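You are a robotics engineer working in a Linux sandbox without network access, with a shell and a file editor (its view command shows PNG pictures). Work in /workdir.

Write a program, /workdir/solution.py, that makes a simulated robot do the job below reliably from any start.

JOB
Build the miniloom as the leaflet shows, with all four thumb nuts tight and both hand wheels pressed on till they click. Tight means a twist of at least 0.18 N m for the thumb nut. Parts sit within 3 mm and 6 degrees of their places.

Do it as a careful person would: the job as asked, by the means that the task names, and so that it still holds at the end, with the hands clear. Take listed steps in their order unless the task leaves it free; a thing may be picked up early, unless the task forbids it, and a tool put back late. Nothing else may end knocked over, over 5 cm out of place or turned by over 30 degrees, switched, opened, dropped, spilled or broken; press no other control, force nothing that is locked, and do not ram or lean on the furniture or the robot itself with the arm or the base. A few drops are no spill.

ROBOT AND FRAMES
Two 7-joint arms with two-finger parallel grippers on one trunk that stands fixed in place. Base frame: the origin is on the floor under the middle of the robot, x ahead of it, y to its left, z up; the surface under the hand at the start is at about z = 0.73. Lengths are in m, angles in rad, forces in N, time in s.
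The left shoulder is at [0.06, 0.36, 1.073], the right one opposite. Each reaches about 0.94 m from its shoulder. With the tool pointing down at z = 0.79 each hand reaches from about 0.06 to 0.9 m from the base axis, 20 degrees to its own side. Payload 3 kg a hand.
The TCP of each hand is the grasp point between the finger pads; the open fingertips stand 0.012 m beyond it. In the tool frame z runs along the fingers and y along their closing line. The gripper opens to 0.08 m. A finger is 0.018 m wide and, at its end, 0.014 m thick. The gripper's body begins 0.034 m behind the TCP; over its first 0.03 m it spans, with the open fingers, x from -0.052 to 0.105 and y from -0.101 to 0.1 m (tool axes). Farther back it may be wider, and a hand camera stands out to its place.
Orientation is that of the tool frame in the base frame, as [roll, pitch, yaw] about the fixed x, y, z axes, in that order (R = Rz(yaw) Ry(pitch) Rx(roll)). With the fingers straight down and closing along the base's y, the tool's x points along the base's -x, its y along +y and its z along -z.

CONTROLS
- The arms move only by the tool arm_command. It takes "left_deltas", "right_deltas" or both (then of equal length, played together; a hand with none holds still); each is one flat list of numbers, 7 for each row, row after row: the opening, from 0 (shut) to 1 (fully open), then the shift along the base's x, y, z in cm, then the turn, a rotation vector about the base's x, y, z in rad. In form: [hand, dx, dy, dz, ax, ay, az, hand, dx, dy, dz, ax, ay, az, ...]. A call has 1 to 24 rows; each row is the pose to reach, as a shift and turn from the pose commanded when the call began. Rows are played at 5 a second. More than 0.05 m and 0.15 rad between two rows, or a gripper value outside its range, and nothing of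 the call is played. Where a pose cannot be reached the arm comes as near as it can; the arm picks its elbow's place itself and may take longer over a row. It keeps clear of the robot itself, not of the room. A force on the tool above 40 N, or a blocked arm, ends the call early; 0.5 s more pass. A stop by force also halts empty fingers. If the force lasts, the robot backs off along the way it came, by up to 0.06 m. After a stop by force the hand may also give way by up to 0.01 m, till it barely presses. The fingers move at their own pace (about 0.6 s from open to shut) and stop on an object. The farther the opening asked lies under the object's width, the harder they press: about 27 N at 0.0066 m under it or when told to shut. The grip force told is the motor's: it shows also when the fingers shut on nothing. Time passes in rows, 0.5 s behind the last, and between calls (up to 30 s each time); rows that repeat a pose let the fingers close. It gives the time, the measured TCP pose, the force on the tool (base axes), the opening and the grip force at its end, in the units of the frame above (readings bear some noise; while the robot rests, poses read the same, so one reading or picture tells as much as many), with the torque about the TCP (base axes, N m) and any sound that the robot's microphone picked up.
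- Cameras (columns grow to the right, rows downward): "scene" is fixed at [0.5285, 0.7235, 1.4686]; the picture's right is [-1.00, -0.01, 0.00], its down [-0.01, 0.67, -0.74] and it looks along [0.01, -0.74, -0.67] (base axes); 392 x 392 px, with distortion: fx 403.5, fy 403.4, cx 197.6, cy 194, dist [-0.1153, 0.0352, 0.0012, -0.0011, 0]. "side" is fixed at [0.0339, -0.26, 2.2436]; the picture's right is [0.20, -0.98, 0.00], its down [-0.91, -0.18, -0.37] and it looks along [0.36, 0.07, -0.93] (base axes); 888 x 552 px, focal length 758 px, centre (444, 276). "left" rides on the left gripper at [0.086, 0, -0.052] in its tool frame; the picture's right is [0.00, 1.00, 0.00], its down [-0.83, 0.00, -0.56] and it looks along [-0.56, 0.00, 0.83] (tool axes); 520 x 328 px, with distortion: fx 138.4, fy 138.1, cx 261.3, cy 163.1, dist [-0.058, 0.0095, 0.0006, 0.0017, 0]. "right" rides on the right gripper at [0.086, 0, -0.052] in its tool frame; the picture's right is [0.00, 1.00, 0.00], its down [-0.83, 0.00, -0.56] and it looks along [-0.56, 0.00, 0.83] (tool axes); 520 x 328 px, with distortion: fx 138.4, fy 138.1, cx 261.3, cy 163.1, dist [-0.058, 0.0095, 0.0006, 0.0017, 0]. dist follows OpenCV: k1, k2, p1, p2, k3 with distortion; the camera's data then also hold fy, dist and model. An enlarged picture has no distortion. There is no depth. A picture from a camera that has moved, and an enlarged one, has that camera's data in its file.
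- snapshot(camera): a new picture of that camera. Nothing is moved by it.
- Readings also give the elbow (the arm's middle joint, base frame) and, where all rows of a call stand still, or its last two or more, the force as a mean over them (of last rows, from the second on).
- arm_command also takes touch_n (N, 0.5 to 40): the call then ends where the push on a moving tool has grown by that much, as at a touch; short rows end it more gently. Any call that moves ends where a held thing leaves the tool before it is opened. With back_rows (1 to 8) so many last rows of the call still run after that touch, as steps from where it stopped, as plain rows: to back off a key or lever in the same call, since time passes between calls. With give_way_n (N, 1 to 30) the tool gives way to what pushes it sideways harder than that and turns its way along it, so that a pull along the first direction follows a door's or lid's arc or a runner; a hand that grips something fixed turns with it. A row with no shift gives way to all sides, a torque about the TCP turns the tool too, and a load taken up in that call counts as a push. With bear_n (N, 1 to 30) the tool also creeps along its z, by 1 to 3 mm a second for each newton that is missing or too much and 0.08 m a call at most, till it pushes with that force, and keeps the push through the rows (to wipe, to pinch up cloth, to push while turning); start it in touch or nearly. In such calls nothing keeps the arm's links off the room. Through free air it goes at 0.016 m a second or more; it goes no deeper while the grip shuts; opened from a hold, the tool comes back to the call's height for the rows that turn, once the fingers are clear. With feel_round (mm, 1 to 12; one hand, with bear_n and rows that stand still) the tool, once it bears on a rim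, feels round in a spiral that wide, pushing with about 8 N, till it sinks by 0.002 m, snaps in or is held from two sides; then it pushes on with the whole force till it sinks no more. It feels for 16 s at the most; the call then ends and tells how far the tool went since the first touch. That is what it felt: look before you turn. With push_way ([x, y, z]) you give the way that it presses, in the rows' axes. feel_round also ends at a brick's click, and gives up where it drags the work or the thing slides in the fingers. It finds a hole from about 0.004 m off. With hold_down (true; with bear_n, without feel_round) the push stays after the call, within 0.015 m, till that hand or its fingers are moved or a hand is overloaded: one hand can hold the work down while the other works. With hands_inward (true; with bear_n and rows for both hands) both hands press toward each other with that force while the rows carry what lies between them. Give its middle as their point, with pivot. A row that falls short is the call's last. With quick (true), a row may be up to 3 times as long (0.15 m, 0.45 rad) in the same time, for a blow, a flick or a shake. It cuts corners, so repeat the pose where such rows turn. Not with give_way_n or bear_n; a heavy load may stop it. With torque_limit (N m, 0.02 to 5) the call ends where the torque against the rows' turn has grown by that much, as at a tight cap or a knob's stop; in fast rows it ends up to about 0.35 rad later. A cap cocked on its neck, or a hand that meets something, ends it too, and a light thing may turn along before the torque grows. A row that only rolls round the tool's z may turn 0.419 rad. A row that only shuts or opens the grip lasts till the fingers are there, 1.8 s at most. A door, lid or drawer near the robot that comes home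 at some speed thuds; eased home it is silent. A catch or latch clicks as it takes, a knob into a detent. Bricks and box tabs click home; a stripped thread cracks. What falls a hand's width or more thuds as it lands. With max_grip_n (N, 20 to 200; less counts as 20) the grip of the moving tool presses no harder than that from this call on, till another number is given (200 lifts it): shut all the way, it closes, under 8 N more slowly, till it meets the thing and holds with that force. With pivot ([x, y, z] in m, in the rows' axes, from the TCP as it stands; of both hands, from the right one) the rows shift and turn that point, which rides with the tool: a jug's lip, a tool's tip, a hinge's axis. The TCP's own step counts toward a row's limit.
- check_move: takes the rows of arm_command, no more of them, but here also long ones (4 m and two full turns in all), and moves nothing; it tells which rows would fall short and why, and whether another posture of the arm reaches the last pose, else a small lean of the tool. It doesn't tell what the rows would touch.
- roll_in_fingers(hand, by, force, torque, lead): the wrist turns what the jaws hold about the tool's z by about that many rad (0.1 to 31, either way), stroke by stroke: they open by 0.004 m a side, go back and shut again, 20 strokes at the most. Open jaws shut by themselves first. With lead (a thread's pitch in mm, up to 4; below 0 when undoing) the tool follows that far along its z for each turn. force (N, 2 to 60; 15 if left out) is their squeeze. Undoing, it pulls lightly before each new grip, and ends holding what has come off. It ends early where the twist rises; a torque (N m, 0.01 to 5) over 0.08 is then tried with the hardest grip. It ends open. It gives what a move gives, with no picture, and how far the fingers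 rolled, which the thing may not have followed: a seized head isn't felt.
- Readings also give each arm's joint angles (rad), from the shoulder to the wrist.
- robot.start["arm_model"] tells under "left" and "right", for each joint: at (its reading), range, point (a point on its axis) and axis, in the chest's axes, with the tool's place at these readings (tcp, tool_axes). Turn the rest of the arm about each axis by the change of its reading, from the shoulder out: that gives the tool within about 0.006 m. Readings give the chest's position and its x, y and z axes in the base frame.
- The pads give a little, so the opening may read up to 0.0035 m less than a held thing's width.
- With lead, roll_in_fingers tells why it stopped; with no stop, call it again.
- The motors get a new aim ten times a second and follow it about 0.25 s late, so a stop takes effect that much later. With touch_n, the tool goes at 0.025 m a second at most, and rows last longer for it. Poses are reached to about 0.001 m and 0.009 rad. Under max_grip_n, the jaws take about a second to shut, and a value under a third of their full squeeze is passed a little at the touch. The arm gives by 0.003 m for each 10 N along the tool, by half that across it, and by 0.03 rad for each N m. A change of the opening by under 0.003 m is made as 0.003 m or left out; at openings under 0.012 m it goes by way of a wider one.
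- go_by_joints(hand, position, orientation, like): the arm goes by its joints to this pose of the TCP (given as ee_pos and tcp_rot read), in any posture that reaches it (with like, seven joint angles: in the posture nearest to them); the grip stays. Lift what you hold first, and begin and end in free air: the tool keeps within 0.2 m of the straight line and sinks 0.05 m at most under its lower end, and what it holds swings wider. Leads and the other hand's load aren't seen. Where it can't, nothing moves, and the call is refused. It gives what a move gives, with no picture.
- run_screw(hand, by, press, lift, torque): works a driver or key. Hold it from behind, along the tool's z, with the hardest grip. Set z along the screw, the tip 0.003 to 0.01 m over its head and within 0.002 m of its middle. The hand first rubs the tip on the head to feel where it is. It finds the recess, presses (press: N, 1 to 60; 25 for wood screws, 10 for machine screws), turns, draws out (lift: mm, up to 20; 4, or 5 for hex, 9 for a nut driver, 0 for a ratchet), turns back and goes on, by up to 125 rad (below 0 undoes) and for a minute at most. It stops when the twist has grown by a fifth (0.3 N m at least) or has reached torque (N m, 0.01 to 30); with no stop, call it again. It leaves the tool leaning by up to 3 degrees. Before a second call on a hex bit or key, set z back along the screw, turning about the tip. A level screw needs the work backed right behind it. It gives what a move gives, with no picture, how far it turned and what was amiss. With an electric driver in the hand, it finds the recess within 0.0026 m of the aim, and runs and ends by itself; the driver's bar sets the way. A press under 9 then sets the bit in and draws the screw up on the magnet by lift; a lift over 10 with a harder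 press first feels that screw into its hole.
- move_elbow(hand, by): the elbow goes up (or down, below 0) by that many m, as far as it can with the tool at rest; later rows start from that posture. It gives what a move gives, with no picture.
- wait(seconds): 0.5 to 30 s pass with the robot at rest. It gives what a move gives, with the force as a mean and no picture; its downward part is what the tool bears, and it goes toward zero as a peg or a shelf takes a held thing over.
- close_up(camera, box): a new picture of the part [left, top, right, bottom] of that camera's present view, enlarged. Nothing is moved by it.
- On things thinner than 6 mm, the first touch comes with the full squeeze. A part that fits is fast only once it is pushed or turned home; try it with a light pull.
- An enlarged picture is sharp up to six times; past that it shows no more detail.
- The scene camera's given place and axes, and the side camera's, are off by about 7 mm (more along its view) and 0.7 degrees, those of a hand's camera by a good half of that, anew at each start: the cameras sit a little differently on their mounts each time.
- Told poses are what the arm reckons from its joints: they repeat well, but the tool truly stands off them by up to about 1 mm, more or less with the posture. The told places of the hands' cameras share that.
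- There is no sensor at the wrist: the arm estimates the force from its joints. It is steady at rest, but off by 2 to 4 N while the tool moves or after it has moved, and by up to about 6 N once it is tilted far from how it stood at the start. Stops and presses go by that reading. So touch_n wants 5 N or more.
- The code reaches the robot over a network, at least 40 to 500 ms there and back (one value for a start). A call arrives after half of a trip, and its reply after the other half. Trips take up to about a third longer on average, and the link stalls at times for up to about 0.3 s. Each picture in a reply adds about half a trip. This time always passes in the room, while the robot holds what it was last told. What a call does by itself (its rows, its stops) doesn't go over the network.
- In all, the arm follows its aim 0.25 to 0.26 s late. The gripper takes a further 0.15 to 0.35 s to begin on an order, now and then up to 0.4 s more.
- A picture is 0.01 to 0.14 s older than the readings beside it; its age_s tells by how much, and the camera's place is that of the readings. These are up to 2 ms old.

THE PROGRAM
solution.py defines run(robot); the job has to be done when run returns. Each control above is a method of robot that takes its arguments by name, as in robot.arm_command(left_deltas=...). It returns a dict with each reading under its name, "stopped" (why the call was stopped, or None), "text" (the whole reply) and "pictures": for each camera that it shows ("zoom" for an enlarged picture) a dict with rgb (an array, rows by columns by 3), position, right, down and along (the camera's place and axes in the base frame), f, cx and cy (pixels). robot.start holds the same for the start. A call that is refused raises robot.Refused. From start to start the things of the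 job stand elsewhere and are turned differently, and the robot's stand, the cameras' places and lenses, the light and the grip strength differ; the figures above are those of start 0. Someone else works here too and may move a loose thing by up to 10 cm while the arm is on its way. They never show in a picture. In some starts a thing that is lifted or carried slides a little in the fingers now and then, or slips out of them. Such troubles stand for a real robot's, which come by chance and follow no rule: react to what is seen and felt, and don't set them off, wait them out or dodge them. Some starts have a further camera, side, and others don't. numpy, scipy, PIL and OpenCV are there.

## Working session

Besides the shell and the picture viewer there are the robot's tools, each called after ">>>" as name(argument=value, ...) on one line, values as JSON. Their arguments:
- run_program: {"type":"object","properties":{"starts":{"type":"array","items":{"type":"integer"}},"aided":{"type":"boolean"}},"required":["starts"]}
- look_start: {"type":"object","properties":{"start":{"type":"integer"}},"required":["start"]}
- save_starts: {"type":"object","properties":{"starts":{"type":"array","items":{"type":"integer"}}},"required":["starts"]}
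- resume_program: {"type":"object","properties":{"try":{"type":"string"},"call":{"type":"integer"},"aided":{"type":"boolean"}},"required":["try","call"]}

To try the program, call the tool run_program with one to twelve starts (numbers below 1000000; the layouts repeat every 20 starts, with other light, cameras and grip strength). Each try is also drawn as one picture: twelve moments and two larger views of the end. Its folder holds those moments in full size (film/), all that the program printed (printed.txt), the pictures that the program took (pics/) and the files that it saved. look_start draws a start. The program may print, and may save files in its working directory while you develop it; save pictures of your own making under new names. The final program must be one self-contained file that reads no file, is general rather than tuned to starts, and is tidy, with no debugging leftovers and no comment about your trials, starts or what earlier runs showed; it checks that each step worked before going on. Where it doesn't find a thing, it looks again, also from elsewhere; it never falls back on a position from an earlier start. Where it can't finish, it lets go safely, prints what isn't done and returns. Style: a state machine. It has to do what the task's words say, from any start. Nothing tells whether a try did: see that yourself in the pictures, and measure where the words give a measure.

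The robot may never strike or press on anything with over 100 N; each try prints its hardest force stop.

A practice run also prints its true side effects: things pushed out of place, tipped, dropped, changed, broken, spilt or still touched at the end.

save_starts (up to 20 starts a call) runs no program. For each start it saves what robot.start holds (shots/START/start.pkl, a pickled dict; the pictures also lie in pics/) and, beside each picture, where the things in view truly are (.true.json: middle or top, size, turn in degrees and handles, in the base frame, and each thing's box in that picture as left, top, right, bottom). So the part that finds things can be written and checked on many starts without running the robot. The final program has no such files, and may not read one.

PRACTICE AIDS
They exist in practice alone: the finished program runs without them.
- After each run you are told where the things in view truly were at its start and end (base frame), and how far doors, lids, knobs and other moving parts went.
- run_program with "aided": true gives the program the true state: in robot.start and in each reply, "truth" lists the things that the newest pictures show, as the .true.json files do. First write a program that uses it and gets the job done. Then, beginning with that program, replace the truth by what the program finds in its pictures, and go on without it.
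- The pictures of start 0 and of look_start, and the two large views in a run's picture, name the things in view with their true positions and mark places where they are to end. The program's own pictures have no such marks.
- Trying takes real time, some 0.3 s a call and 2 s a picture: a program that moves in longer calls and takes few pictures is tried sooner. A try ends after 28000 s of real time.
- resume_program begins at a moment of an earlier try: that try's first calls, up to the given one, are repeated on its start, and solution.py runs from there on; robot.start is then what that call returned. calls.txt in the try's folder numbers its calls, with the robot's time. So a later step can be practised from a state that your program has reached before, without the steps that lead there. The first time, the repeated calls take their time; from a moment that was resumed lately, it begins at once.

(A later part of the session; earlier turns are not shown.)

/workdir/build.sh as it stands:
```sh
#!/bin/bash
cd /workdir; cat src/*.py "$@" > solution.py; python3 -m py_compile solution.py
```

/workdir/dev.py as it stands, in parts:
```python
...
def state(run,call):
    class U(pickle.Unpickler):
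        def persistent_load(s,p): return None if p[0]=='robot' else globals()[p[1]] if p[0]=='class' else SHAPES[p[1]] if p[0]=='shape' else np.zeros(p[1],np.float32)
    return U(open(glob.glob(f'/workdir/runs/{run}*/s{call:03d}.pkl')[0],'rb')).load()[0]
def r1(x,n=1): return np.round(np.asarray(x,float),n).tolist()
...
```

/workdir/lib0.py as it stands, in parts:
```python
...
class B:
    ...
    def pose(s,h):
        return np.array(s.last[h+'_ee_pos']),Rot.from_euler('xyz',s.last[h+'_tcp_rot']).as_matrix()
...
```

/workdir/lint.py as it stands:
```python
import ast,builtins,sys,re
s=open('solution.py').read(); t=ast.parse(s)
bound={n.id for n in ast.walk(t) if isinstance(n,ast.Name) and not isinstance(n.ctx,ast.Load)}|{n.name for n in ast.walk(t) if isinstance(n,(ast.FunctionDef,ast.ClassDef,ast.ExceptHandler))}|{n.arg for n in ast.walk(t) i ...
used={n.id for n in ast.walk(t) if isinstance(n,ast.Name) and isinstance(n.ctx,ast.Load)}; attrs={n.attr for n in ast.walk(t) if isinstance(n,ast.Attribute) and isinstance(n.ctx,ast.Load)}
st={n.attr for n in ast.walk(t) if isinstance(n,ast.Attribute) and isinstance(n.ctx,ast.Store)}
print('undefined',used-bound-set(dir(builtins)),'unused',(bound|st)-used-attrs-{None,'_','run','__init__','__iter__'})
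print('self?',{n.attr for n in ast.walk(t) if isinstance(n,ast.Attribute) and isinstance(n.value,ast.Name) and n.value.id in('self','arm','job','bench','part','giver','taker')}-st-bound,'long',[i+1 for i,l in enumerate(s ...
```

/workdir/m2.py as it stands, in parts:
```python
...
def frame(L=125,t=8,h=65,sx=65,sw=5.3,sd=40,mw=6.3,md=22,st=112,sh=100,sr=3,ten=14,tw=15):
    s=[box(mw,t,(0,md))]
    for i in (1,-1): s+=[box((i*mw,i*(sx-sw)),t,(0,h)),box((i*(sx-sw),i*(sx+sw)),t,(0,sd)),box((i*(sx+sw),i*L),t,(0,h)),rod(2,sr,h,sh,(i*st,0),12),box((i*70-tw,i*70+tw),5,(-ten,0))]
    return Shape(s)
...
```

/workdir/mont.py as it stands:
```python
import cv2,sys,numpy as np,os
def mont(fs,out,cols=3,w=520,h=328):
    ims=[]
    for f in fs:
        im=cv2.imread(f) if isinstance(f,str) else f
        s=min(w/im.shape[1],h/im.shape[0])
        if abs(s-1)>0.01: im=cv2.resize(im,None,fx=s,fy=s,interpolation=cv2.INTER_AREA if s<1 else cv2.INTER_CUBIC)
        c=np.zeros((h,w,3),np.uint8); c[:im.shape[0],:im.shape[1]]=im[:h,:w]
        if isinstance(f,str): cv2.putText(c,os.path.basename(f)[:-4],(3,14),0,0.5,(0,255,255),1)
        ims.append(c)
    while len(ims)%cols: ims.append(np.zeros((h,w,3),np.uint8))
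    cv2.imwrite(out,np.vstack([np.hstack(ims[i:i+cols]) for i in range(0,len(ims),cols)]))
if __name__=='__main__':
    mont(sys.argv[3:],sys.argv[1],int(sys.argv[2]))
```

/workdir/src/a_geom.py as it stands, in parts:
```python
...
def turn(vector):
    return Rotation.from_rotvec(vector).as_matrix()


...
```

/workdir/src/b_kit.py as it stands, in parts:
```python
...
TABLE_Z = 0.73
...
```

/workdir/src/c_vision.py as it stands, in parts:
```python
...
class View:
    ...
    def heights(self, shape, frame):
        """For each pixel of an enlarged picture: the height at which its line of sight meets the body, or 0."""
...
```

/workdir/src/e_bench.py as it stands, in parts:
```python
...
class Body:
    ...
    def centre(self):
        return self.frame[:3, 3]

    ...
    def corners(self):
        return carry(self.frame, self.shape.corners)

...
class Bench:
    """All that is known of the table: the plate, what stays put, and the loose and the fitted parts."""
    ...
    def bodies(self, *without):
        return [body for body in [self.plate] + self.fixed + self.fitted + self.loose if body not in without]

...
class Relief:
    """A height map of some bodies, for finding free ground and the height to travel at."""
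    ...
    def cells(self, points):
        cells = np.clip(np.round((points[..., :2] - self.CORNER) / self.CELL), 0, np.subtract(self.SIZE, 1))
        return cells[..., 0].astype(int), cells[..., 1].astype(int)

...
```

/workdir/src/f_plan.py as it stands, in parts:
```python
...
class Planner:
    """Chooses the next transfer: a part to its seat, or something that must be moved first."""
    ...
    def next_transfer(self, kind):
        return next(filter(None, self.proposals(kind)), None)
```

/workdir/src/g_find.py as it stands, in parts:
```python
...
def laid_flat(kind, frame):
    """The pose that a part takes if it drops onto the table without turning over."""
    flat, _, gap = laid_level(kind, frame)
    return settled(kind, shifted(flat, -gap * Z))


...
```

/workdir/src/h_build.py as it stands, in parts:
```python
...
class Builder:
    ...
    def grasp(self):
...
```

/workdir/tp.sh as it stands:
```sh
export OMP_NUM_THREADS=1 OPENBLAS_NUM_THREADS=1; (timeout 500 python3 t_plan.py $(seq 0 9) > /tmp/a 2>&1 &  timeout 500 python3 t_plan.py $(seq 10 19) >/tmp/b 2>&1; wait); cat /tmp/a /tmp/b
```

```bash
cd /workdir && cat > t_fall2.py <<'E'
from dev import *
import time
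from collections import Counter
rng=np.random.default_rng(1); R=lambda a,d:turn(a*np.radians(d))
LIES={'frame':[R(X,90)],'stretcher':[R(X,90)],'beam':[R(X,0)],'keeper':[R(X,0),R(X,90)],'rail':[R(X,0),R(X,90)],'nut':[R(X,0),R(X,180)],'wheel':[R(X,0)],'block':[R(X,90),R(Y,90)],'heddle':[R(X,90)]}
for kind in sys.argv[1:]:
  for li,lie in enumerate(LIES[kind]):
    C=Counter(); t=time.process_time(); bad=[]
    for s in (500,502,504,515):
        r=f'046_start{s}'; a=[int(l.split()[0]) for l in open(f'runs/{r}/log.txt') if 'approach ==' in l and f' {kind} ' in l and 'ASIDE' not in l and 'HANDOVER' not in l][0]
        for n in range(4):
            B=state(r,a); b=Bench(B.bench.origin); b.plate,b.fixed,b.loose,b.fitted=B.bench.plate,B.bench.fixed,B.bench.loose,B.bench.fitted; p=B.job.part; c0=p.centre.copy(); rel=Relief(b.bodies(p))
            b.loose=[q for q in b.loose if q is p or q.kind!=kind]
            while 1:
                rot=R(Z,rng.uniform(0,360))@lie; c=c0+(B.job.target.frame[:3,3]-c0)*rng.random()*.6+rng.normal(0,.07,3); c[2]=TABLE_Z-(p.shape.corners@rot.T)[:,2].min(); p.frame=pose(c,rot)
                if rel.heights[rel.cells(p.skin)].max()<TABLE_Z+.001 and (c[:2]>b.low).all() and (c[:2]<b.high).all(): break
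            out=[]
            for i in range(6):
                T=Planner(b).next_transfer(kind)
                if not T: out.append('NONE'); break
                if (T.sequel or T).target.seat is not None: out.append('ok'); break
                f=(T.sequel or T).target.frame; T.part.frame=laid_flat(T.kind,f) if T.grasp.rough else f; out.append(T.kind[:2]+'~'*T.grasp.rough)
            C[' '.join(out)]+=1
            if out[-1]!='ok': bad.append((s,r1((c-b.origin[:3,3])[:2]*1e3,0)))
    print(kind,li,dict(C),f'{(time.process_time()-t)/16:.1f}s',*bad,flush=True)
E
(timeout 560 python3 t_fall2.py frame stretcher heddle beam keeper > /tmp/f1.txt 2>&1 & timeout 560 python3 t_fall2.py block nut wheel rail > /tmp/f2.txt 2>&1; wait); cat /tmp/f1.txt /tmp/f2.txt | sed 's/\.0\b//g'
```

```text
frame 0 {'ok': 14, 'fr~ ok': 2} 0.9s
stretcher 0 {'ok': 16} 0.2s
heddle 0 {'ok': 16} 0.1s
beam 0 {'ok': 15, 'ra ok': 1} 0.1s
keeper 0 {'ok': 16} 0.2s
keeper 1 {'ok': 15, 'ke~ ok': 1} 0.5s
block 0 {'ok': 15, 'bl~ ok': 1} 0.2s
block 1 {'ok': 12, 'bl~ ok': 2, 'NONE': 1, 'he ok': 1} 0.6s (504, [-15, -126])
nut 0 {'nu ok': 4, 'ok': 12} 0.9s
nut 1 {'ok': 15, 'nu~ ok': 1} 0.6s
wheel 0 {'ok': 8, 'NONE': 2, 'bl ok': 2, 'wh~ wh~ ok': 1, 'wh~ ok': 3} 2.1s (500, [-111, -355]) (502, [-186, -125])
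rail 0 {'ok': 14, 'NONE': 2} 0.2s (515, [-5, 130]) (515, [-51, 134])
rail 1 {'ok': 16} 0.3s
```

```bash
cd /workdir && ./build.sh && python3 lint.py && sh tp.sh 2>&1 | tail -20 | awk '{print $1,$2,NF-2,$NF}' | tr '\n' ';' && rm -rf /tmp/src_047 && cp -r src /tmp/src_047
```

```text
undefined set() unused set()
self? set() long [] 2291
0 5s 21 Rhed;1 4s 23 Rhed;2 5s 21 Rhed;3 4s 19 Rhed;4 9s 27 Rhed;5 3s 23 Rhed;6 2s 19 Rhed;7 8s 25 Rhed;8 7s 23 Rhed;9 2s 19 Rhed;10 5s 19 Rhed;11 9s 23 Rhed;12 4s 21 Rhed;13 5s 21 Rhed;14 4s 23 Rhed;15 7s 25 Rhed;16 4s 19 Rhed;17 5s 23 Rhed;18 6s 23 Rhed;19 2s 21 Rhed;
```

>>> run_program(starts=[441,442,443,444,445,446,448,449,450,451,457,458])

```text
start 441: the program ran to its end; ended at 1460 s after 801 calls; force stops 0; side effects: none; picture: runs/047_start441/film.png
truly, at the start (base frame, m): side frame middle [0.63, 0.145, 0.79], turned -90.0 degrees; keeper strip middle [0.674, 0.423, 0.735], turned 103.0 degrees; cross rail middle [0.727, 0.193, 0.736], turned -2.0 degrees; loom beam middle [0.68, 0.305, 0.743], turned -90.0 degrees; heddle block middle [0.604, 0.108, 0.76], turned -84.0 degrees; side frame middle [0.63, -0.215, 0.79], turned -90.0 degrees; keeper strip middle [0.61, -0.271, 0.735], turned -88.0 degrees; cross rail middle [0.687, -0.542, 0.736], turned -29.0 degrees; loom beam middle [0.658, -0.36, 0.743], turned -75.0 degrees; heddle block middle [0.437, -0.498, 0.76], turned 160.0 degrees; stretcher middle [0.63, 0.368, 0.747], turned 0.0 degrees; small heddle middle [0.63, -0.438, 0.773], turned 0.0 degrees; thumb nut middle [0.501, 0.328, 0.736], turned 81.0 degrees; thumb nut middle [0.511, 0.407, 0.736], turned 59.0 degrees; hand wheel middle [0.45, 0.34, 0.761], turned 90.0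 degrees; thumb nut middle [0.497, -0.578, 0.736], turned -83.0 degrees
truly, at the end (base frame, m): side frame middle [0.599, 0.051, 0.794], turned 91.0 degrees; keeper strip middle [0.6, 0.051, 0.821], turned -89.0 degrees; cross rail middle [0.492, -0.04, 0.832], turned 91.0 degrees; loom beam middle [0.535, -0.045, 0.795], turned 1.0 degrees; heddle block middle [0.6, 0.051, 0.847], turned -90.0 degrees; side frame middle [0.601, -0.129, 0.794], turned -89.0 degrees; keeper strip middle [0.602, -0.129, 0.821], turned -90.0 degrees; cross rail middle [0.708, -0.037, 0.832], turned -90.0 degrees; loom beam middle [0.665, -0.044, 0.795], turned 0.0 degrees; heddle block middle [0.602, -0.129, 0.847], turned -90.0 degrees; stretcher middle [0.6, -0.04, 0.775], turned -89.0 degrees; small heddle middle [0.601, -0.038, 0.841], turned 90.0 degrees; thumb nut middle [0.491, 0.05, 0.844], turned 13.0 degrees; thumb nut middle [0.707, 0.052, 0.844], turned 108.0 degrees; hand wheel middle [0.536, -0.149, 0.795], turned 1.0 degrees; thumb nut middle [0.493, -0.13, 0.844], turned -123.0 degrees
grasp: the nut is not in the fingers
The miniloom is built.

start 442: the program ran to its end; ended at 2002 s after 861 calls; force stops 0; side effects: none; picture: runs/047_start442/film.png
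truly, at the start (base frame, m): side frame middle [0.53, 0.045, 0.79], turned -90.0 degrees; keeper strip middle [0.508, 0.103, 0.735], turned -83.0 degrees; cross rail middle [0.592, 0.158, 0.736], turned -1.0 degrees; loom beam middle [0.5, 0.217, 0.743], turned -88.0 degrees; heddle block middle [0.388, 0.3, 0.76], turned -155.0 degrees; side frame middle [0.53, -0.315, 0.79], turned -90.0 degrees; keeper strip middle [0.442, -0.361, 0.735], turned -89.0 degrees; cross rail middle [0.485, -0.419, 0.736], turned 174.0 degrees; loom beam middle [0.524, -0.48, 0.743], turned -90.0 degrees; heddle block middle [0.343, -0.152, 0.76], turned 164.0 degrees; stretcher middle [0.53, 0.268, 0.747], turned 0.0 degrees; small heddle middle [0.53, -0.538, 0.773], turned 0.0 degrees; thumb nut middle [0.319, 0.113, 0.736], turned -13.0 degrees; thumb nut middle [0.332, -0.038, 0.736], turned -44.0 degrees; hand wheel middle [0.35, 0.24, 0.761], turned 90.0 degrees; thumb nut middle [0.689, -0.433, 0.736], turned -17.0 degrees
truly, at the end (base frame, m): side frame middle [0.503, -0.049, 0.794], turned -91.0 degrees; keeper strip middle [0.503, -0.049, 0.821], turned 89.0 degrees; cross rail middle [0.608, -0.14, 0.832], turned -91.0 degrees; loom beam middle [0.435, -0.143, 0.795], turned -1.0 degrees; heddle block middle [0.499, -0.228, 0.847], turned -92.0 degrees; side frame middle [0.498, -0.228, 0.794], turned -92.0 degrees; keeper strip middle [0.499, -0.228, 0.821], turned -92.0 degrees; cross rail middle [0.393, -0.135, 0.832], turned -92.0 degrees; loom beam middle [0.566, -0.146, 0.795], turned -2.0 degrees; heddle block middle [0.503, -0.049, 0.847], turned 89.0 degrees; stretcher middle [0.501, -0.138, 0.775], turned -92.0 degrees; small heddle middle [0.501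, -0.137, 0.841], turned 89.0 degrees; thumb nut middle [0.395, -0.046, 0.844], turned -139.0 degrees; thumb nut middle [0.611, -0.051, 0.844], turned -10.0 degrees; hand wheel middle [0.562, -0.249, 0.795], turned 178.0 degrees; thumb nut middle [0.606, -0.231, 0.844], turned 110.0 degrees
sight: stopped in row 5 (left hand): the held thing left the tool; the commanded pose is now the measured one
sight: stopped in row 5 (right hand): the held thing left the tool; the commanded pose is now the measured one
The miniloom is built.

start 443: the program ran to its end; ended at 1679 s after 820 calls; force stops 0; side effects: none; picture: runs/047_start443/film.png
truly, at the start (base frame, m): side frame middle [0.43, 0.245, 0.79], turned -90.0 degrees; keeper strip middle [0.423, 0.294, 0.735], turned -88.0 degrees; cross rail middle [0.42, 0.349, 0.736], turned 2.0 degrees; loom beam middle [0.524, 0.418, 0.743], turned -87.0 degrees; heddle block middle [0.229, 0.077, 0.76], turned -54.0 degrees; side frame middle [0.43, -0.115, 0.79], turned -90.0 degrees; keeper strip middle [0.389, -0.168, 0.735], turned -91.0 degrees; cross rail middle [0.383, -0.217, 0.736], turned -7.0 degrees; loom beam middle [0.524, -0.287, 0.743], turned -90.0 degrees; heddle block middle [0.245, -0.237, 0.76], turned -139.0 degrees; stretcher middle [0.43, 0.468, 0.747], turned 0.0 degrees; small heddle middle [0.43, -0.338, 0.773], turned 0.0 degrees; thumb nut middle [0.226, 0.2, 0.736], turned 171.0 degrees; thumb nut middle [0.26, 0.314, 0.736], turned 122.0 degrees; hand wheel middle [0.25, 0.44, 0.761], turned 90.0 degrees; thumb nut middle [0.326, -0.284, 0.736], turned 105.0 degrees
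truly, at the end (base frame, m): side frame middle [0.404, 0.16, 0.794], turned -90.0 degrees; keeper strip middle [0.404, 0.16, 0.821], turned 90.0 degrees; cross rail middle [0.297, 0.069, 0.832], turned -89.0 degrees; loom beam middle [0.339, 0.063, 0.795], turned 0.0 degrees; heddle block middle [0.405, -0.021, 0.847], turned -89.0 degrees; side frame middle [0.405, -0.02, 0.794], turned -90.0 degrees; keeper strip middle [0.405, -0.02, 0.821], turned 90.0 degrees; cross rail middle [0.513, 0.07, 0.832], turned 90.0 degrees; loom beam middle [0.47, 0.065, 0.795], turned 0.0 degrees; heddle block middle [0.404, 0.16, 0.847], turned -90.0 degrees; stretcher middle [0.404, 0.069, 0.775], turned -90.0 degrees; small heddle middle [0.405, 0.07, 0.841], turned 90.0 degrees; thumb nut middle [0.296, 0.159, 0.844], turned -120.0 degrees; thumb nut middle [0.297, -0.021, 0.844], turned -180.0 degrees; hand wheel middle [0.34, -0.041, 0.795], turned 0.0 degrees; thumb nut middle [0.512, 0.16, 0.844], turned 165.0 degrees
The miniloom is built.

start 444: the program ran to its end; ended at 1665 s after 859 calls; force stops 0; side effects: none; picture: runs/047_start444/film.png
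truly, at the start (base frame, m): side frame middle [0.58, 0.145, 0.79], turned -90.0 degrees; keeper strip middle [0.593, 0.102, 0.735], turned -92.0 degrees; cross rail middle [0.691, 0.254, 0.736], turned -6.0 degrees; loom beam middle [0.552, 0.32, 0.743], turned -95.0 degrees; heddle block middle [0.375, 0.055, 0.76], turned 108.0 degrees; side frame middle [0.58, -0.215, 0.79], turned -90.0 degrees; keeper strip middle [0.583, -0.275, 0.735], turned -82.0 degrees; cross rail middle [0.572, -0.334, 0.736], turned 0.0 degrees; loom beam middle [0.603, -0.39, 0.743], turned -85.0 degrees; heddle block middle [0.375, -0.139, 0.76], turned -28.0 degrees; stretcher middle [0.58, 0.368, 0.747], turned 0.0 degrees; small heddle middle [0.58, -0.438, 0.773], turned 0.0 degrees; thumb nut middle [0.743, 0.173, 0.736], turned 102.0 degrees; thumb nut middle [0.445, 0.401, 0.736], turned 167.0 degrees; hand wheel middle [0.4, 0.34, 0.761], turned 90.0 degrees; thumb nut middle [0.376, 0.01, 0.736], turned 68.0 degrees
truly, at the end (base frame, m): side frame middle [0.551, -0.122, 0.794], turned -89.0 degrees; keeper strip middle [0.548, 0.058, 0.821], turned 91.0 degrees; cross rail middle [0.442, -0.033, 0.832], turned -89.0 degrees; loom beam middle [0.484, -0.039, 0.795], turned 1.0 degrees; heddle block middle [0.548, 0.058, 0.847], turned -89.0 degrees; side frame middle [0.548, 0.058, 0.794], turned -89.0 degrees; keeper strip middle [0.551, -0.122, 0.821], turned -89.0 degrees; cross rail middle [0.657, -0.031, 0.832], turned -89.0 degrees; loom beam middle [0.614, -0.036, 0.795], turned 1.0 degrees; heddle block middle [0.55, -0.122, 0.847], turned -89.0 degrees; stretcher middle [0.549, -0.031, 0.775], turned -89.0 degrees; small heddle middle [0.549, -0.032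, 0.841], turned 91.0 degrees; thumb nut middle [0.443, -0.124, 0.844], turned -8.0 degrees; thumb nut middle [0.44, 0.056, 0.844], turned -155.0 degrees; hand wheel middle [0.487, -0.142, 0.795], turned 1.0 degrees; thumb nut middle [0.656, 0.06, 0.844], turned 39.0 degrees
The miniloom is built.

start 445: the program ran to its end; ended at 1572 s after 759 calls; force stops 0; side effects: none; picture: runs/047_start445/film.png
truly, at the start (base frame, m): side frame middle [0.68, 0.095, 0.79], turned -90.0 degrees; keeper strip middle [0.631, 0.149, 0.735], turned -91.0 degrees; cross rail middle [0.707, 0.193, 0.736], turned 0.0 degrees; loom beam middle [0.689, 0.266, 0.743], turned -92.0 degrees; heddle block middle [0.469, -0.102, 0.76], turned 28.0 degrees; side frame middle [0.68, -0.265, 0.79], turned -90.0 degrees; keeper strip middle [0.68, -0.32, 0.735], turned -90.0 degrees; cross rail middle [0.66, -0.359, 0.736], turned -1.0 degrees; loom beam middle [0.647, -0.424, 0.743], turned -91.0 degrees; heddle block middle [0.485, -0.335, 0.76], turned -156.0 degrees; stretcher middle [0.641, 0.348, 0.745], turned -2.0 degrees; small heddle middle [0.68, -0.488, 0.773], turned 0.0 degrees; thumb nut middle [0.502, 0.345, 0.736], turned -152.0 degrees; thumb nut middle [0.473, 0.21, 0.736], turned 110.0 degrees; hand wheel middle [0.5, 0.29, 0.761], turned 90.0 degrees; thumb nut middle [0.625, -0.591, 0.736], turned -114.0 degrees
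truly, at the end (base frame, m): side frame middle [0.654, 0.006, 0.794], turned -90.0 degrees; keeper strip middle [0.653, 0.006, 0.821], turned -90.0 degrees; cross rail middle [0.762, -0.085, 0.832], turned -90.0 degrees; loom beam middle [0.588, -0.089, 0.795], turned 0.0 degrees; heddle block middle [0.654, 0.007, 0.847], turned 90.0 degrees; side frame middle [0.653, -0.174, 0.794], turned -91.0 degrees; keeper strip middle [0.653, -0.174, 0.821], turned 89.0 degrees; cross rail middle [0.545, -0.083, 0.832], turned 90.0 degrees; loom beam middle [0.718, -0.09, 0.795], turned -1.0 degrees; heddle block middle [0.653, -0.174, 0.847], turned -91.0 degrees; stretcher middle [0.653, -0.084, 0.775], turned -90.0 degrees; small heddle middle [0.653, -0.083, 0.841], turned 90.0 degrees; thumb nut middle [0.762, 0.005, 0.844], turned -139.0 degrees; thumb nut middle [0.546, 0.006, 0.844], turned -25.0 degrees; hand wheel middle [0.717, -0.193, 0.795], turned -1.0 degrees; thumb nut middle [0.545, -0.173, 0.844], turned -72.0 degrees
The miniloom is built.

start 446: the program ran to its end; ended at 1610 s after 830 calls; force stops 0; side effects: none; picture: runs/047_start446/film.png
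truly, at the start (base frame, m): side frame middle [0.58, 0.145, 0.79], turned -90.0 degrees; keeper strip middle [0.543, 0.203, 0.735], turned -89.0 degrees; cross rail middle [0.59, 0.249, 0.736], turned 4.0 degrees; loom beam middle [0.626, 0.31, 0.743], turned -95.0 degrees; heddle block middle [0.384, 0.075, 0.76], turned 79.0 degrees; side frame middle [0.58, -0.215, 0.79], turned -90.0 degrees; keeper strip middle [0.695, -0.274, 0.735], turned 100.0 degrees; cross rail middle [0.548, -0.586, 0.736], turned 110.0 degrees; loom beam middle [0.532, -0.355, 0.743], turned -95.0 degrees; heddle block middle [0.376, -0.35, 0.76], turned 35.0 degrees; stretcher middle [0.58, 0.368, 0.747], turned 0.0 degrees; small heddle middle [0.58, -0.438, 0.773], turned 0.0 degrees; thumb nut middle [0.384, 0.396, 0.736], turned -128.0 degrees; thumb nut middle [0.411, 0.255, 0.736], turned -52.0 degrees; hand wheel middle [0.4, 0.34, 0.761], turned 90.0 degrees; thumb nut middle [0.471, -0.27, 0.736], turned -162.0 degrees
truly, at the end (base frame, m): side frame middle [0.557, 0.054, 0.794], turned -90.0 degrees; keeper strip middle [0.557, 0.055, 0.821], turned 90.0 degrees; cross rail middle [0.665, -0.036, 0.832], turned -91.0 degrees; loom beam middle [0.492, -0.041, 0.795], turned 0.0 degrees; heddle block middle [0.557, 0.055, 0.847], turned 89.0 degrees; side frame middle [0.556, -0.126, 0.794], turned -90.0 degrees; keeper strip middle [0.556, -0.125, 0.821], turned 90.0 degrees; cross rail middle [0.448, -0.035, 0.832], turned -90.0 degrees; loom beam middle [0.621, -0.042, 0.795], turned 0.0 degrees; heddle block middle [0.556, -0.126, 0.847], turned -91.0 degrees; stretcher middle [0.557, -0.035, 0.775], turned -90.0 degrees; small heddle middle [0.556, -0.035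, 0.841], turned 90.0 degrees; thumb nut middle [0.665, 0.054, 0.844], turned -139.0 degrees; thumb nut middle [0.449, 0.055, 0.844], turned 137.0 degrees; hand wheel middle [0.492, -0.145, 0.795], turned 0.0 degrees; thumb nut middle [0.448, -0.126, 0.844], turned -123.0 degrees
The miniloom is built.

start 448: the program ran to its end; ended at 1643 s after 830 calls; force stops 0; side effects: none; picture: runs/047_start448/film.png
truly, at the start (base frame, m): side frame middle [0.58, 0.095, 0.79], turned -90.0 degrees; keeper strip middle [0.572, 0.148, 0.735], turned -90.0 degrees; cross rail middle [0.58, 0.202, 0.736], turned 0.0 degrees; loom beam middle [0.596, 0.257, 0.743], turned -84.0 degrees; heddle block middle [0.386, 0.02, 0.76], turned -49.0 degrees; side frame middle [0.58, -0.265, 0.79], turned -90.0 degrees; keeper strip middle [0.57, -0.312, 0.735], turned -91.0 degrees; cross rail middle [0.488, -0.366, 0.736], turned -3.0 degrees; loom beam middle [0.612, -0.436, 0.743], turned -86.0 degrees; heddle block middle [0.374, -0.192, 0.76], turned 34.0 degrees; stretcher middle [0.58, 0.318, 0.747], turned 0.0 degrees; small heddle middle [0.58, -0.488, 0.773], turned 0.0 degrees; thumb nut middle [0.369, -0.09, 0.736], turned 108.0 degrees; thumb nut middle [0.433, 0.201, 0.736], turned -39.0 degrees; hand wheel middle [0.4, 0.29, 0.761], turned 90.0 degrees; thumb nut middle [0.445, -0.428, 0.736], turned -98.0 degrees
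truly, at the end (base frame, m): side frame middle [0.546, 0.011, 0.794], turned -89.0 degrees; keeper strip middle [0.546, 0.01, 0.821], turned 91.0 degrees; cross rail middle [0.655, -0.078, 0.832], turned -89.0 degrees; loom beam middle [0.482, -0.086, 0.795], turned 1.0 degrees; heddle block middle [0.546, 0.01, 0.847], turned -89.0 degrees; side frame middle [0.549, -0.169, 0.794], turned -89.0 degrees; keeper strip middle [0.549, -0.169, 0.821], turned 91.0 degrees; cross rail middle [0.44, -0.081, 0.832], turned 90.0 degrees; loom beam middle [0.613, -0.084, 0.795], turned 1.0 degrees; heddle block middle [0.549, -0.169, 0.847], turned 91.0 degrees; stretcher middle [0.548, -0.08, 0.775], turned -89.0 degrees; small heddle middle [0.548, -0.079, 0.841], turned 91.0 degrees; thumb nut middle [0.654, 0.012, 0.844], turned -161.0 degrees; thumb nut middle [0.438, 0.009, 0.844], turned -53.0 degrees; hand wheel middle [0.484, -0.189, 0.795], turned -179.0 degrees; thumb nut middle [0.657, -0.168, 0.844], turned 177.0 degrees
The miniloom is built.

start 449: the program ran to its end; ended at 1552 s after 771 calls; force stops 0; side effects: none; picture: runs/047_start449/film.png
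truly, at the start (base frame, m): side frame middle [0.58, 0.095, 0.79], turned -90.0 degrees; keeper strip middle [0.591, 0.151, 0.735], turned -82.0 degrees; cross rail middle [0.544, 0.211, 0.736], turned -4.0 degrees; loom beam middle [0.636, 0.266, 0.743], turned -92.0 degrees; heddle block middle [0.389, 0.041, 0.76], turned -160.0 degrees; side frame middle [0.58, -0.265, 0.79], turned -90.0 degrees; keeper strip middle [0.641, -0.329, 0.735], turned -90.0 degrees; cross rail middle [0.604, -0.372, 0.736], turned 0.0 degrees; loom beam middle [0.475, -0.412, 0.743], turned -90.0 degrees; heddle block middle [0.433, -0.34, 0.76], turned -63.0 degrees; stretcher middle [0.58, 0.318, 0.747], turned 0.0 degrees; small heddle middle [0.58, -0.488, 0.773], turned 0.0 degrees; thumb nut middle [0.402, 0.152, 0.736], turned -167.0 degrees; thumb nut middle [0.36, 0.201, 0.736], turned -36.0 degrees; hand wheel middle [0.4, 0.29, 0.761], turned 90.0 degrees; thumb nut middle [0.454, -0.569, 0.736], turned 46.0 degrees
truly, at the end (base frame, m): side frame middle [0.555, 0.018, 0.794], turned -91.0 degrees; keeper strip middle [0.555, 0.017, 0.821], turned 89.0 degrees; cross rail middle [0.661, -0.075, 0.832], turned -91.0 degrees; loom beam middle [0.488, -0.076, 0.795], turned -1.0 degrees; heddle block middle [0.555, 0.018, 0.847], turned -91.0 degrees; side frame middle [0.551, -0.162, 0.794], turned -91.0 degrees; keeper strip middle [0.552, -0.163, 0.821], turned -91.0 degrees; cross rail middle [0.445, -0.07, 0.832], turned 89.0 degrees; loom beam middle [0.618, -0.079, 0.795], turned -2.0 degrees; heddle block middle [0.552, -0.162, 0.847], turned -91.0 degrees; stretcher middle [0.553, -0.073, 0.775], turned -91.0 degrees; small heddle middle [0.553, -0.072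, 0.841], turned 89.0 degrees; thumb nut middle [0.663, 0.015, 0.844], turned 147.0 degrees; thumb nut middle [0.447, 0.02, 0.844], turned 26.0 degrees; hand wheel middle [0.615, -0.182, 0.795], turned 178.0 degrees; thumb nut middle [0.443, -0.16, 0.844], turned -149.0 degrees
The miniloom is built.

start 450: the program ran to its end; ended at 2218 s after 1011 calls; force stops 4, the hardest at 54 N; side effects: none; picture: runs/047_start450/film.png
truly, at the start (base frame, m): side frame middle [0.58, 0.145, 0.79], turned -90.0 degrees; keeper strip middle [0.583, 0.212, 0.735], turned -90.0 degrees; cross rail middle [0.615, 0.267, 0.736], turned 0.0 degrees; loom beam middle [0.552, 0.315, 0.743], turned -88.0 degrees; heddle block middle [0.379, -0.091, 0.76], turned 168.0 degrees; side frame middle [0.58, -0.215, 0.79], turned -90.0 degrees; keeper strip middle [0.676, -0.359, 0.735], turned -85.0 degrees; cross rail middle [0.537, -0.538, 0.736], turned 9.0 degrees; loom beam middle [0.577, -0.271, 0.743], turned -94.0 degrees; heddle block middle [0.367, 0.073, 0.76], turned -131.0 degrees; stretcher middle [0.58, 0.368, 0.747], turned 0.0 degrees; small heddle middle [0.58, -0.438, 0.773], turned 0.0 degrees; thumb nut middle [0.41, 0.225, 0.736], turned 123.0 degrees; thumb nut middle [0.541, 0.408, 0.736], turned -115.0 degrees; hand wheel middle [0.4, 0.34, 0.761], turned 90.0 degrees; thumb nut middle [0.413, -0.174, 0.736], turned -177.0 degrees
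truly, at the end (base frame, m): side frame middle [0.55, 0.062, 0.794], turned -87.0 degrees; keeper strip middle [0.55, 0.062, 0.821], turned -87.0 degrees; cross rail middle [0.447, -0.033, 0.832], turned -88.0 degrees; loom beam middle [0.62, -0.03, 0.795], turned 2.0 degrees; heddle block middle [0.559, -0.117, 0.847], turned -87.0 degrees; side frame middle [0.559, -0.117, 0.794], turned -87.0 degrees; keeper strip middle [0.558, -0.117, 0.821], turned 93.0 degrees; cross rail middle [0.662, -0.022, 0.832], turned 93.0 degrees; loom beam middle [0.49, -0.036, 0.795], turned 3.0 degrees; heddle block middle [0.55, 0.063, 0.848], turned 93.0 degrees; stretcher middle [0.555, -0.027, 0.775], turned -87.0 degrees; small heddle middle [0.552, -0.002, 0.87], turned 91.0 degrees; thumb nut middle [0.442, 0.057, 0.844], turned 152.0 degrees; thumb nut middle [0.658, 0.067, 0.844], turned 70.0 degrees; hand wheel middle [0.495, -0.139, 0.795], turned 3.0 degrees; thumb nut middle [0.666, -0.113, 0.844], turned 72.0 degrees
check: the block is not where it was put
align: stopped in row 6 (left hand): the force on the tool passed its limit at 54 N (the readings are from after the stop); the commanded pose is now the measured one
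align: stopped in row 2 (left hand): the force on the tool passed its limit at 43 N (the readings are from after the stop); the commanded pose is now the measured one
sight: stopped in row 6 (right hand): the force on the tool passed its limit at 48 N (the readings are from after the stop); the commanded pose is now the measured one
align: stopped in row 6 (right hand): the force on the tool passed its limit at 49 N (the readings are from after the stop); the commanded pose is now the measured one
align: the block has turned too far in the fingers
align: the block has turned too far in the fingers
align: the block has turned too far in the fingers
align: the block has turned too far in the fingers
sight: stopped in row 5 (right hand): the held thing left the tool; the commanded pose is now the measured one
The miniloom is built.

start 451: the program ran to its end; ended at 2271 s after 1000 calls; force stops 0; side effects: none; picture: runs/047_start451/film.png
truly, at the start (base frame, m): side frame middle [0.68, 0.095, 0.79], turned -90.0 degrees; keeper strip middle [0.672, 0.148, 0.735], turned -88.0 degrees; cross rail middle [0.698, 0.194, 0.736], turned 0.0 degrees; loom beam middle [0.692, 0.267, 0.743], turned -88.0 degrees; heddle block middle [0.45, 0.378, 0.76], turned -12.0 degrees; side frame middle [0.68, -0.265, 0.79], turned -90.0 degrees; keeper strip middle [0.661, -0.311, 0.735], turned -94.0 degrees; cross rail middle [0.679, -0.357, 0.736], turned 0.0 degrees; loom beam middle [0.625, -0.4, 0.743], turned -90.0 degrees; heddle block middle [0.465, -0.179, 0.76], turned -48.0 degrees; stretcher middle [0.619, 0.359, 0.745], turned -159.0 degrees; small heddle middle [0.68, -0.488, 0.773], turned 0.0 degrees; thumb nut middle [0.479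, -0.052, 0.736], turned 163.0 degrees; thumb nut middle [0.51, 0.21, 0.736], turned 45.0 degrees; hand wheel middle [0.5, 0.29, 0.761], turned 90.0 degrees; thumb nut middle [0.485, 0.041, 0.736], turned 14.0 degrees
truly, at the end (base frame, m): side frame middle [0.656, 0.009, 0.794], turned -90.0 degrees; keeper strip middle [0.657, 0.009, 0.821], turned -90.0 degrees; cross rail middle [0.765, -0.08, 0.832], turned -90.0 degrees; loom beam middle [0.592, -0.087, 0.795], turned 1.0 degrees; heddle block middle [0.656, 0.01, 0.847], turned 90.0 degrees; side frame middle [0.657, -0.171, 0.794], turned -90.0 degrees; keeper strip middle [0.657, -0.171, 0.821], turned 90.0 degrees; cross rail middle [0.548, -0.081, 0.832], turned 90.0 degrees; loom beam middle [0.722, -0.086, 0.795], turned 0.0 degrees; heddle block middle [0.658, -0.171, 0.847], turned 90.0 degrees; stretcher middle [0.657, -0.081, 0.775], turned 90.0 degrees; small heddle middle [0.657, -0.081, 0.841], turned 90.0 degrees; thumb nut middle [0.765, -0.171, 0.844], turned -109.0 degrees; thumb nut middle [0.548, 0.008, 0.844], turned 14.0 degrees; hand wheel middle [0.722, -0.189, 0.795], turned -180.0 degrees; thumb nut middle [0.549, -0.171, 0.844], turned -95.0 degrees
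sight: stopped in row 13 (right hand): the held thing left the tool; the commanded pose is now the measured one
hand_over: the other hand could not take the nut
hand_over: the other hand could not take the nut
hand_over: the other hand could not take the nut
hand_over: the other hand could not take the nut
hand_over: the other hand could not take the nut
grasp: the nut is not in the fingers
lay_down: the nut had to be laid down
The miniloom is built.

start 457: the program ran to its end; ended at 1516 s after 835 calls; force stops 1, the hardest at 40 N; side effects: none; picture: runs/047_start457/film.png
truly, at the start (base frame, m): side frame middle [0.58, 0.145, 0.79], turned -90.0 degrees; keeper strip middle [0.548, 0.18, 0.735], turned -90.0 degrees; cross rail middle [0.382, 0.01, 0.736], turned 97.0 degrees; loom beam middle [0.685, 0.282, 0.743], turned -88.0 degrees; heddle block middle [0.576, 0.231, 0.76], turned -48.0 degrees; side frame middle [0.58, -0.215, 0.79], turned -90.0 degrees; keeper strip middle [0.521, -0.537, 0.735], turned -86.0 degrees; cross rail middle [0.616, -0.27, 0.736], turned 5.0 degrees; loom beam middle [0.568, -0.394, 0.743], turned -84.0 degrees; heddle block middle [0.475, -0.325, 0.76], turned 119.0 degrees; stretcher middle [0.558, 0.411, 0.745], turned -20.0 degrees; small heddle middle [0.58, -0.438, 0.773], turned 0.0 degrees; thumb nut middle [0.47, 0.311, 0.736], turned -18.0 degrees; thumb nut middle [0.375, 0.181, 0.736], turned -164.0 degrees; hand wheel middle [0.4, 0.34, 0.761], turned 90.0 degrees; thumb nut middle [0.371, -0.133, 0.736], turned 2.0 degrees
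truly, at the end (base frame, m): side frame middle [0.554, 0.054, 0.794], turned -89.0 degrees; keeper strip middle [0.554, 0.054, 0.821], turned -89.0 degrees; cross rail middle [0.663, -0.035, 0.832], turned 91.0 degrees; loom beam middle [0.491, -0.042, 0.795], turned 1.0 degrees; heddle block middle [0.553, 0.054, 0.847], turned 92.0 degrees; side frame middle [0.557, -0.126, 0.794], turned -89.0 degrees; keeper strip middle [0.557, -0.126, 0.821], turned -89.0 degrees; cross rail middle [0.448, -0.038, 0.832], turned 91.0 degrees; loom beam middle [0.621, -0.04, 0.795], turned 1.0 degrees; heddle block middle [0.558, -0.126, 0.847], turned 91.0 degrees; stretcher middle [0.556, -0.037, 0.775], turned -89.0 degrees; small heddle middle [0.556, -0.036, 0.841], turned 91.0 degrees; thumb nut middle [0.662, 0.055, 0.844], turned -45.0 degrees; thumb nut middle [0.446, 0.053, 0.844], turned 148.0 degrees; hand wheel middle [0.622, -0.144, 0.795], turned 1.0 degrees; thumb nut middle [0.665, -0.124, 0.844], turned 56.0 degrees
grasp: the hand touched something over the keeper
The miniloom is built.

start 458: the program ran to its end; ended at 1793 s after 868 calls; force stops 0; side effects: none; picture: runs/047_start458/film.png
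truly, at the start (base frame, m): side frame middle [0.68, 0.145, 0.79], turned -90.0 degrees; keeper strip middle [0.707, 0.204, 0.735], turned -92.0 degrees; cross rail middle [0.718, 0.11, 0.736], turned -179.0 degrees; loom beam middle [0.617, 0.261, 0.743], turned -84.0 degrees; heddle block middle [0.47, -0.048, 0.76], turned 155.0 degrees; side frame middle [0.68, -0.215, 0.79], turned -90.0 degrees; keeper strip middle [0.656, -0.276, 0.735], turned -88.0 degrees; cross rail middle [0.68, -0.318, 0.736], turned 0.0 degrees; loom beam middle [0.659, -0.366, 0.743], turned -92.0 degrees; heddle block middle [0.597, -0.58, 0.76], turned 76.0 degrees; stretcher middle [0.699, 0.412, 0.745], turned -5.0 degrees; small heddle middle [0.68, -0.438, 0.773], turned 0.0 degrees; thumb nut middle [0.479, 0.081, 0.736], turned 47.0 degrees; thumb nut middle [0.623, 0.33, 0.736], turned -48.0 degrees; hand wheel middle [0.5, 0.34, 0.761], turned 90.0 degrees; thumb nut middle [0.679, -0.494, 0.736], turned 144.0 degrees
truly, at the end (base frame, m): side frame middle [0.655, -0.119, 0.794], turned -91.0 degrees; keeper strip middle [0.657, 0.06, 0.821], turned -90.0 degrees; cross rail middle [0.764, -0.03, 0.832], turned -90.0 degrees; loom beam middle [0.591, -0.034, 0.795], turned 0.0 degrees; heddle block middle [0.657, 0.061, 0.847], turned 90.0 degrees; side frame middle [0.657, 0.06, 0.794], turned -90.0 degrees; keeper strip middle [0.655, -0.119, 0.821], turned 89.0 degrees; cross rail middle [0.549, -0.029, 0.832], turned 90.0 degrees; loom beam middle [0.721, -0.035, 0.795], turned -1.0 degrees; heddle block middle [0.656, -0.12, 0.847], turned 89.0 degrees; stretcher middle [0.656, -0.03, 0.775], turned -91.0 degrees; small heddle middle [0.657, -0.03, 0.841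], turned 89.0 degrees; thumb nut middle [0.765, 0.06, 0.844], turned -26.0 degrees; thumb nut middle [0.549, 0.061, 0.844], turned -110.0 degrees; hand wheel middle [0.719, -0.139, 0.795], turned 178.0 degrees; thumb nut middle [0.763, -0.12, 0.844], turned 79.0 degrees
sight: stopped in row 9 (left hand): the held thing left the tool; the commanded pose is now the measured one
sight: stopped in row 16 (right hand): the held thing left the tool; the commanded pose is now the measured one
The miniloom is built.
```

```bash
cd /workdir; ls; ls runs | tail -20
```

```text
__pycache__
build.sh
dev.py
ed.py
f.sh
ins.py
lay.py
lg.sh
lib0.py
lint.py
m2.py
meas.py
mont.py
mounts0.pkl
par.sh
pics
plain.py
res.sh
runs
shots
solution.py
src
start0
t_cal.py
t_col.py
t_det.py
t_drop.py
t_fall.py
t_fall2.py
t_find.py
t_flat.py
t_plan.py
t_reg.py
t_surv.py
t_why.py
tp.sh
tr.py
x_a0.py
x_calt.py
x_dev.py
x_drop.py
x_survey.py
x_t.py
046_start505
046_start506
046_start508
046_start509
046_start510
046_start511
046_start513
046_start515
047_start441
047_start442
047_start443
047_start444
047_start445
047_start446
047_start448
047_start449
047_start450
047_start451
047_start457
047_start458
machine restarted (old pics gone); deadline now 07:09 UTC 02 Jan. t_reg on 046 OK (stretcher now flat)
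fish_out prefers spots that lead on (done); t_flat.py RUN tests flat wheels
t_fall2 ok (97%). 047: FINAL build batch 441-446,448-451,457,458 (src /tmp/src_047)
```

```bash
cd /workdir; cat runs/047_start450/printed.txt; ls runs/047_start450; ls runs/047_start450/pics | wc -l
```

```text
check: the block is not where it was put
align: stopped in row 6 (left hand): the force on the tool passed its limit at 54 N (the readings are from after the stop); the commanded pose is now the measured one
align: stopped in row 2 (left hand): the force on the tool passed its limit at 43 N (the readings are from after the stop); the commanded pose is now the measured one
sight: stopped in row 6 (right hand): the force on the tool passed its limit at 48 N (the readings are from after the stop); the commanded pose is now the measured one
align: stopped in row 6 (right hand): the force on the tool passed its limit at 49 N (the readings are from after the stop); the commanded pose is now the measured one
align: the block has turned too far in the fingers
align: the block has turned too far in the fingers
align: the block has turned too far in the fingers
align: the block has turned too far in the fingers
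sight: stopped in row 5 (right hand): the held thing left the tool; the commanded pose is now the measured one
The miniloom is built.
calls.txt
film
film.png
pics
printed.txt
solution.py
416
```

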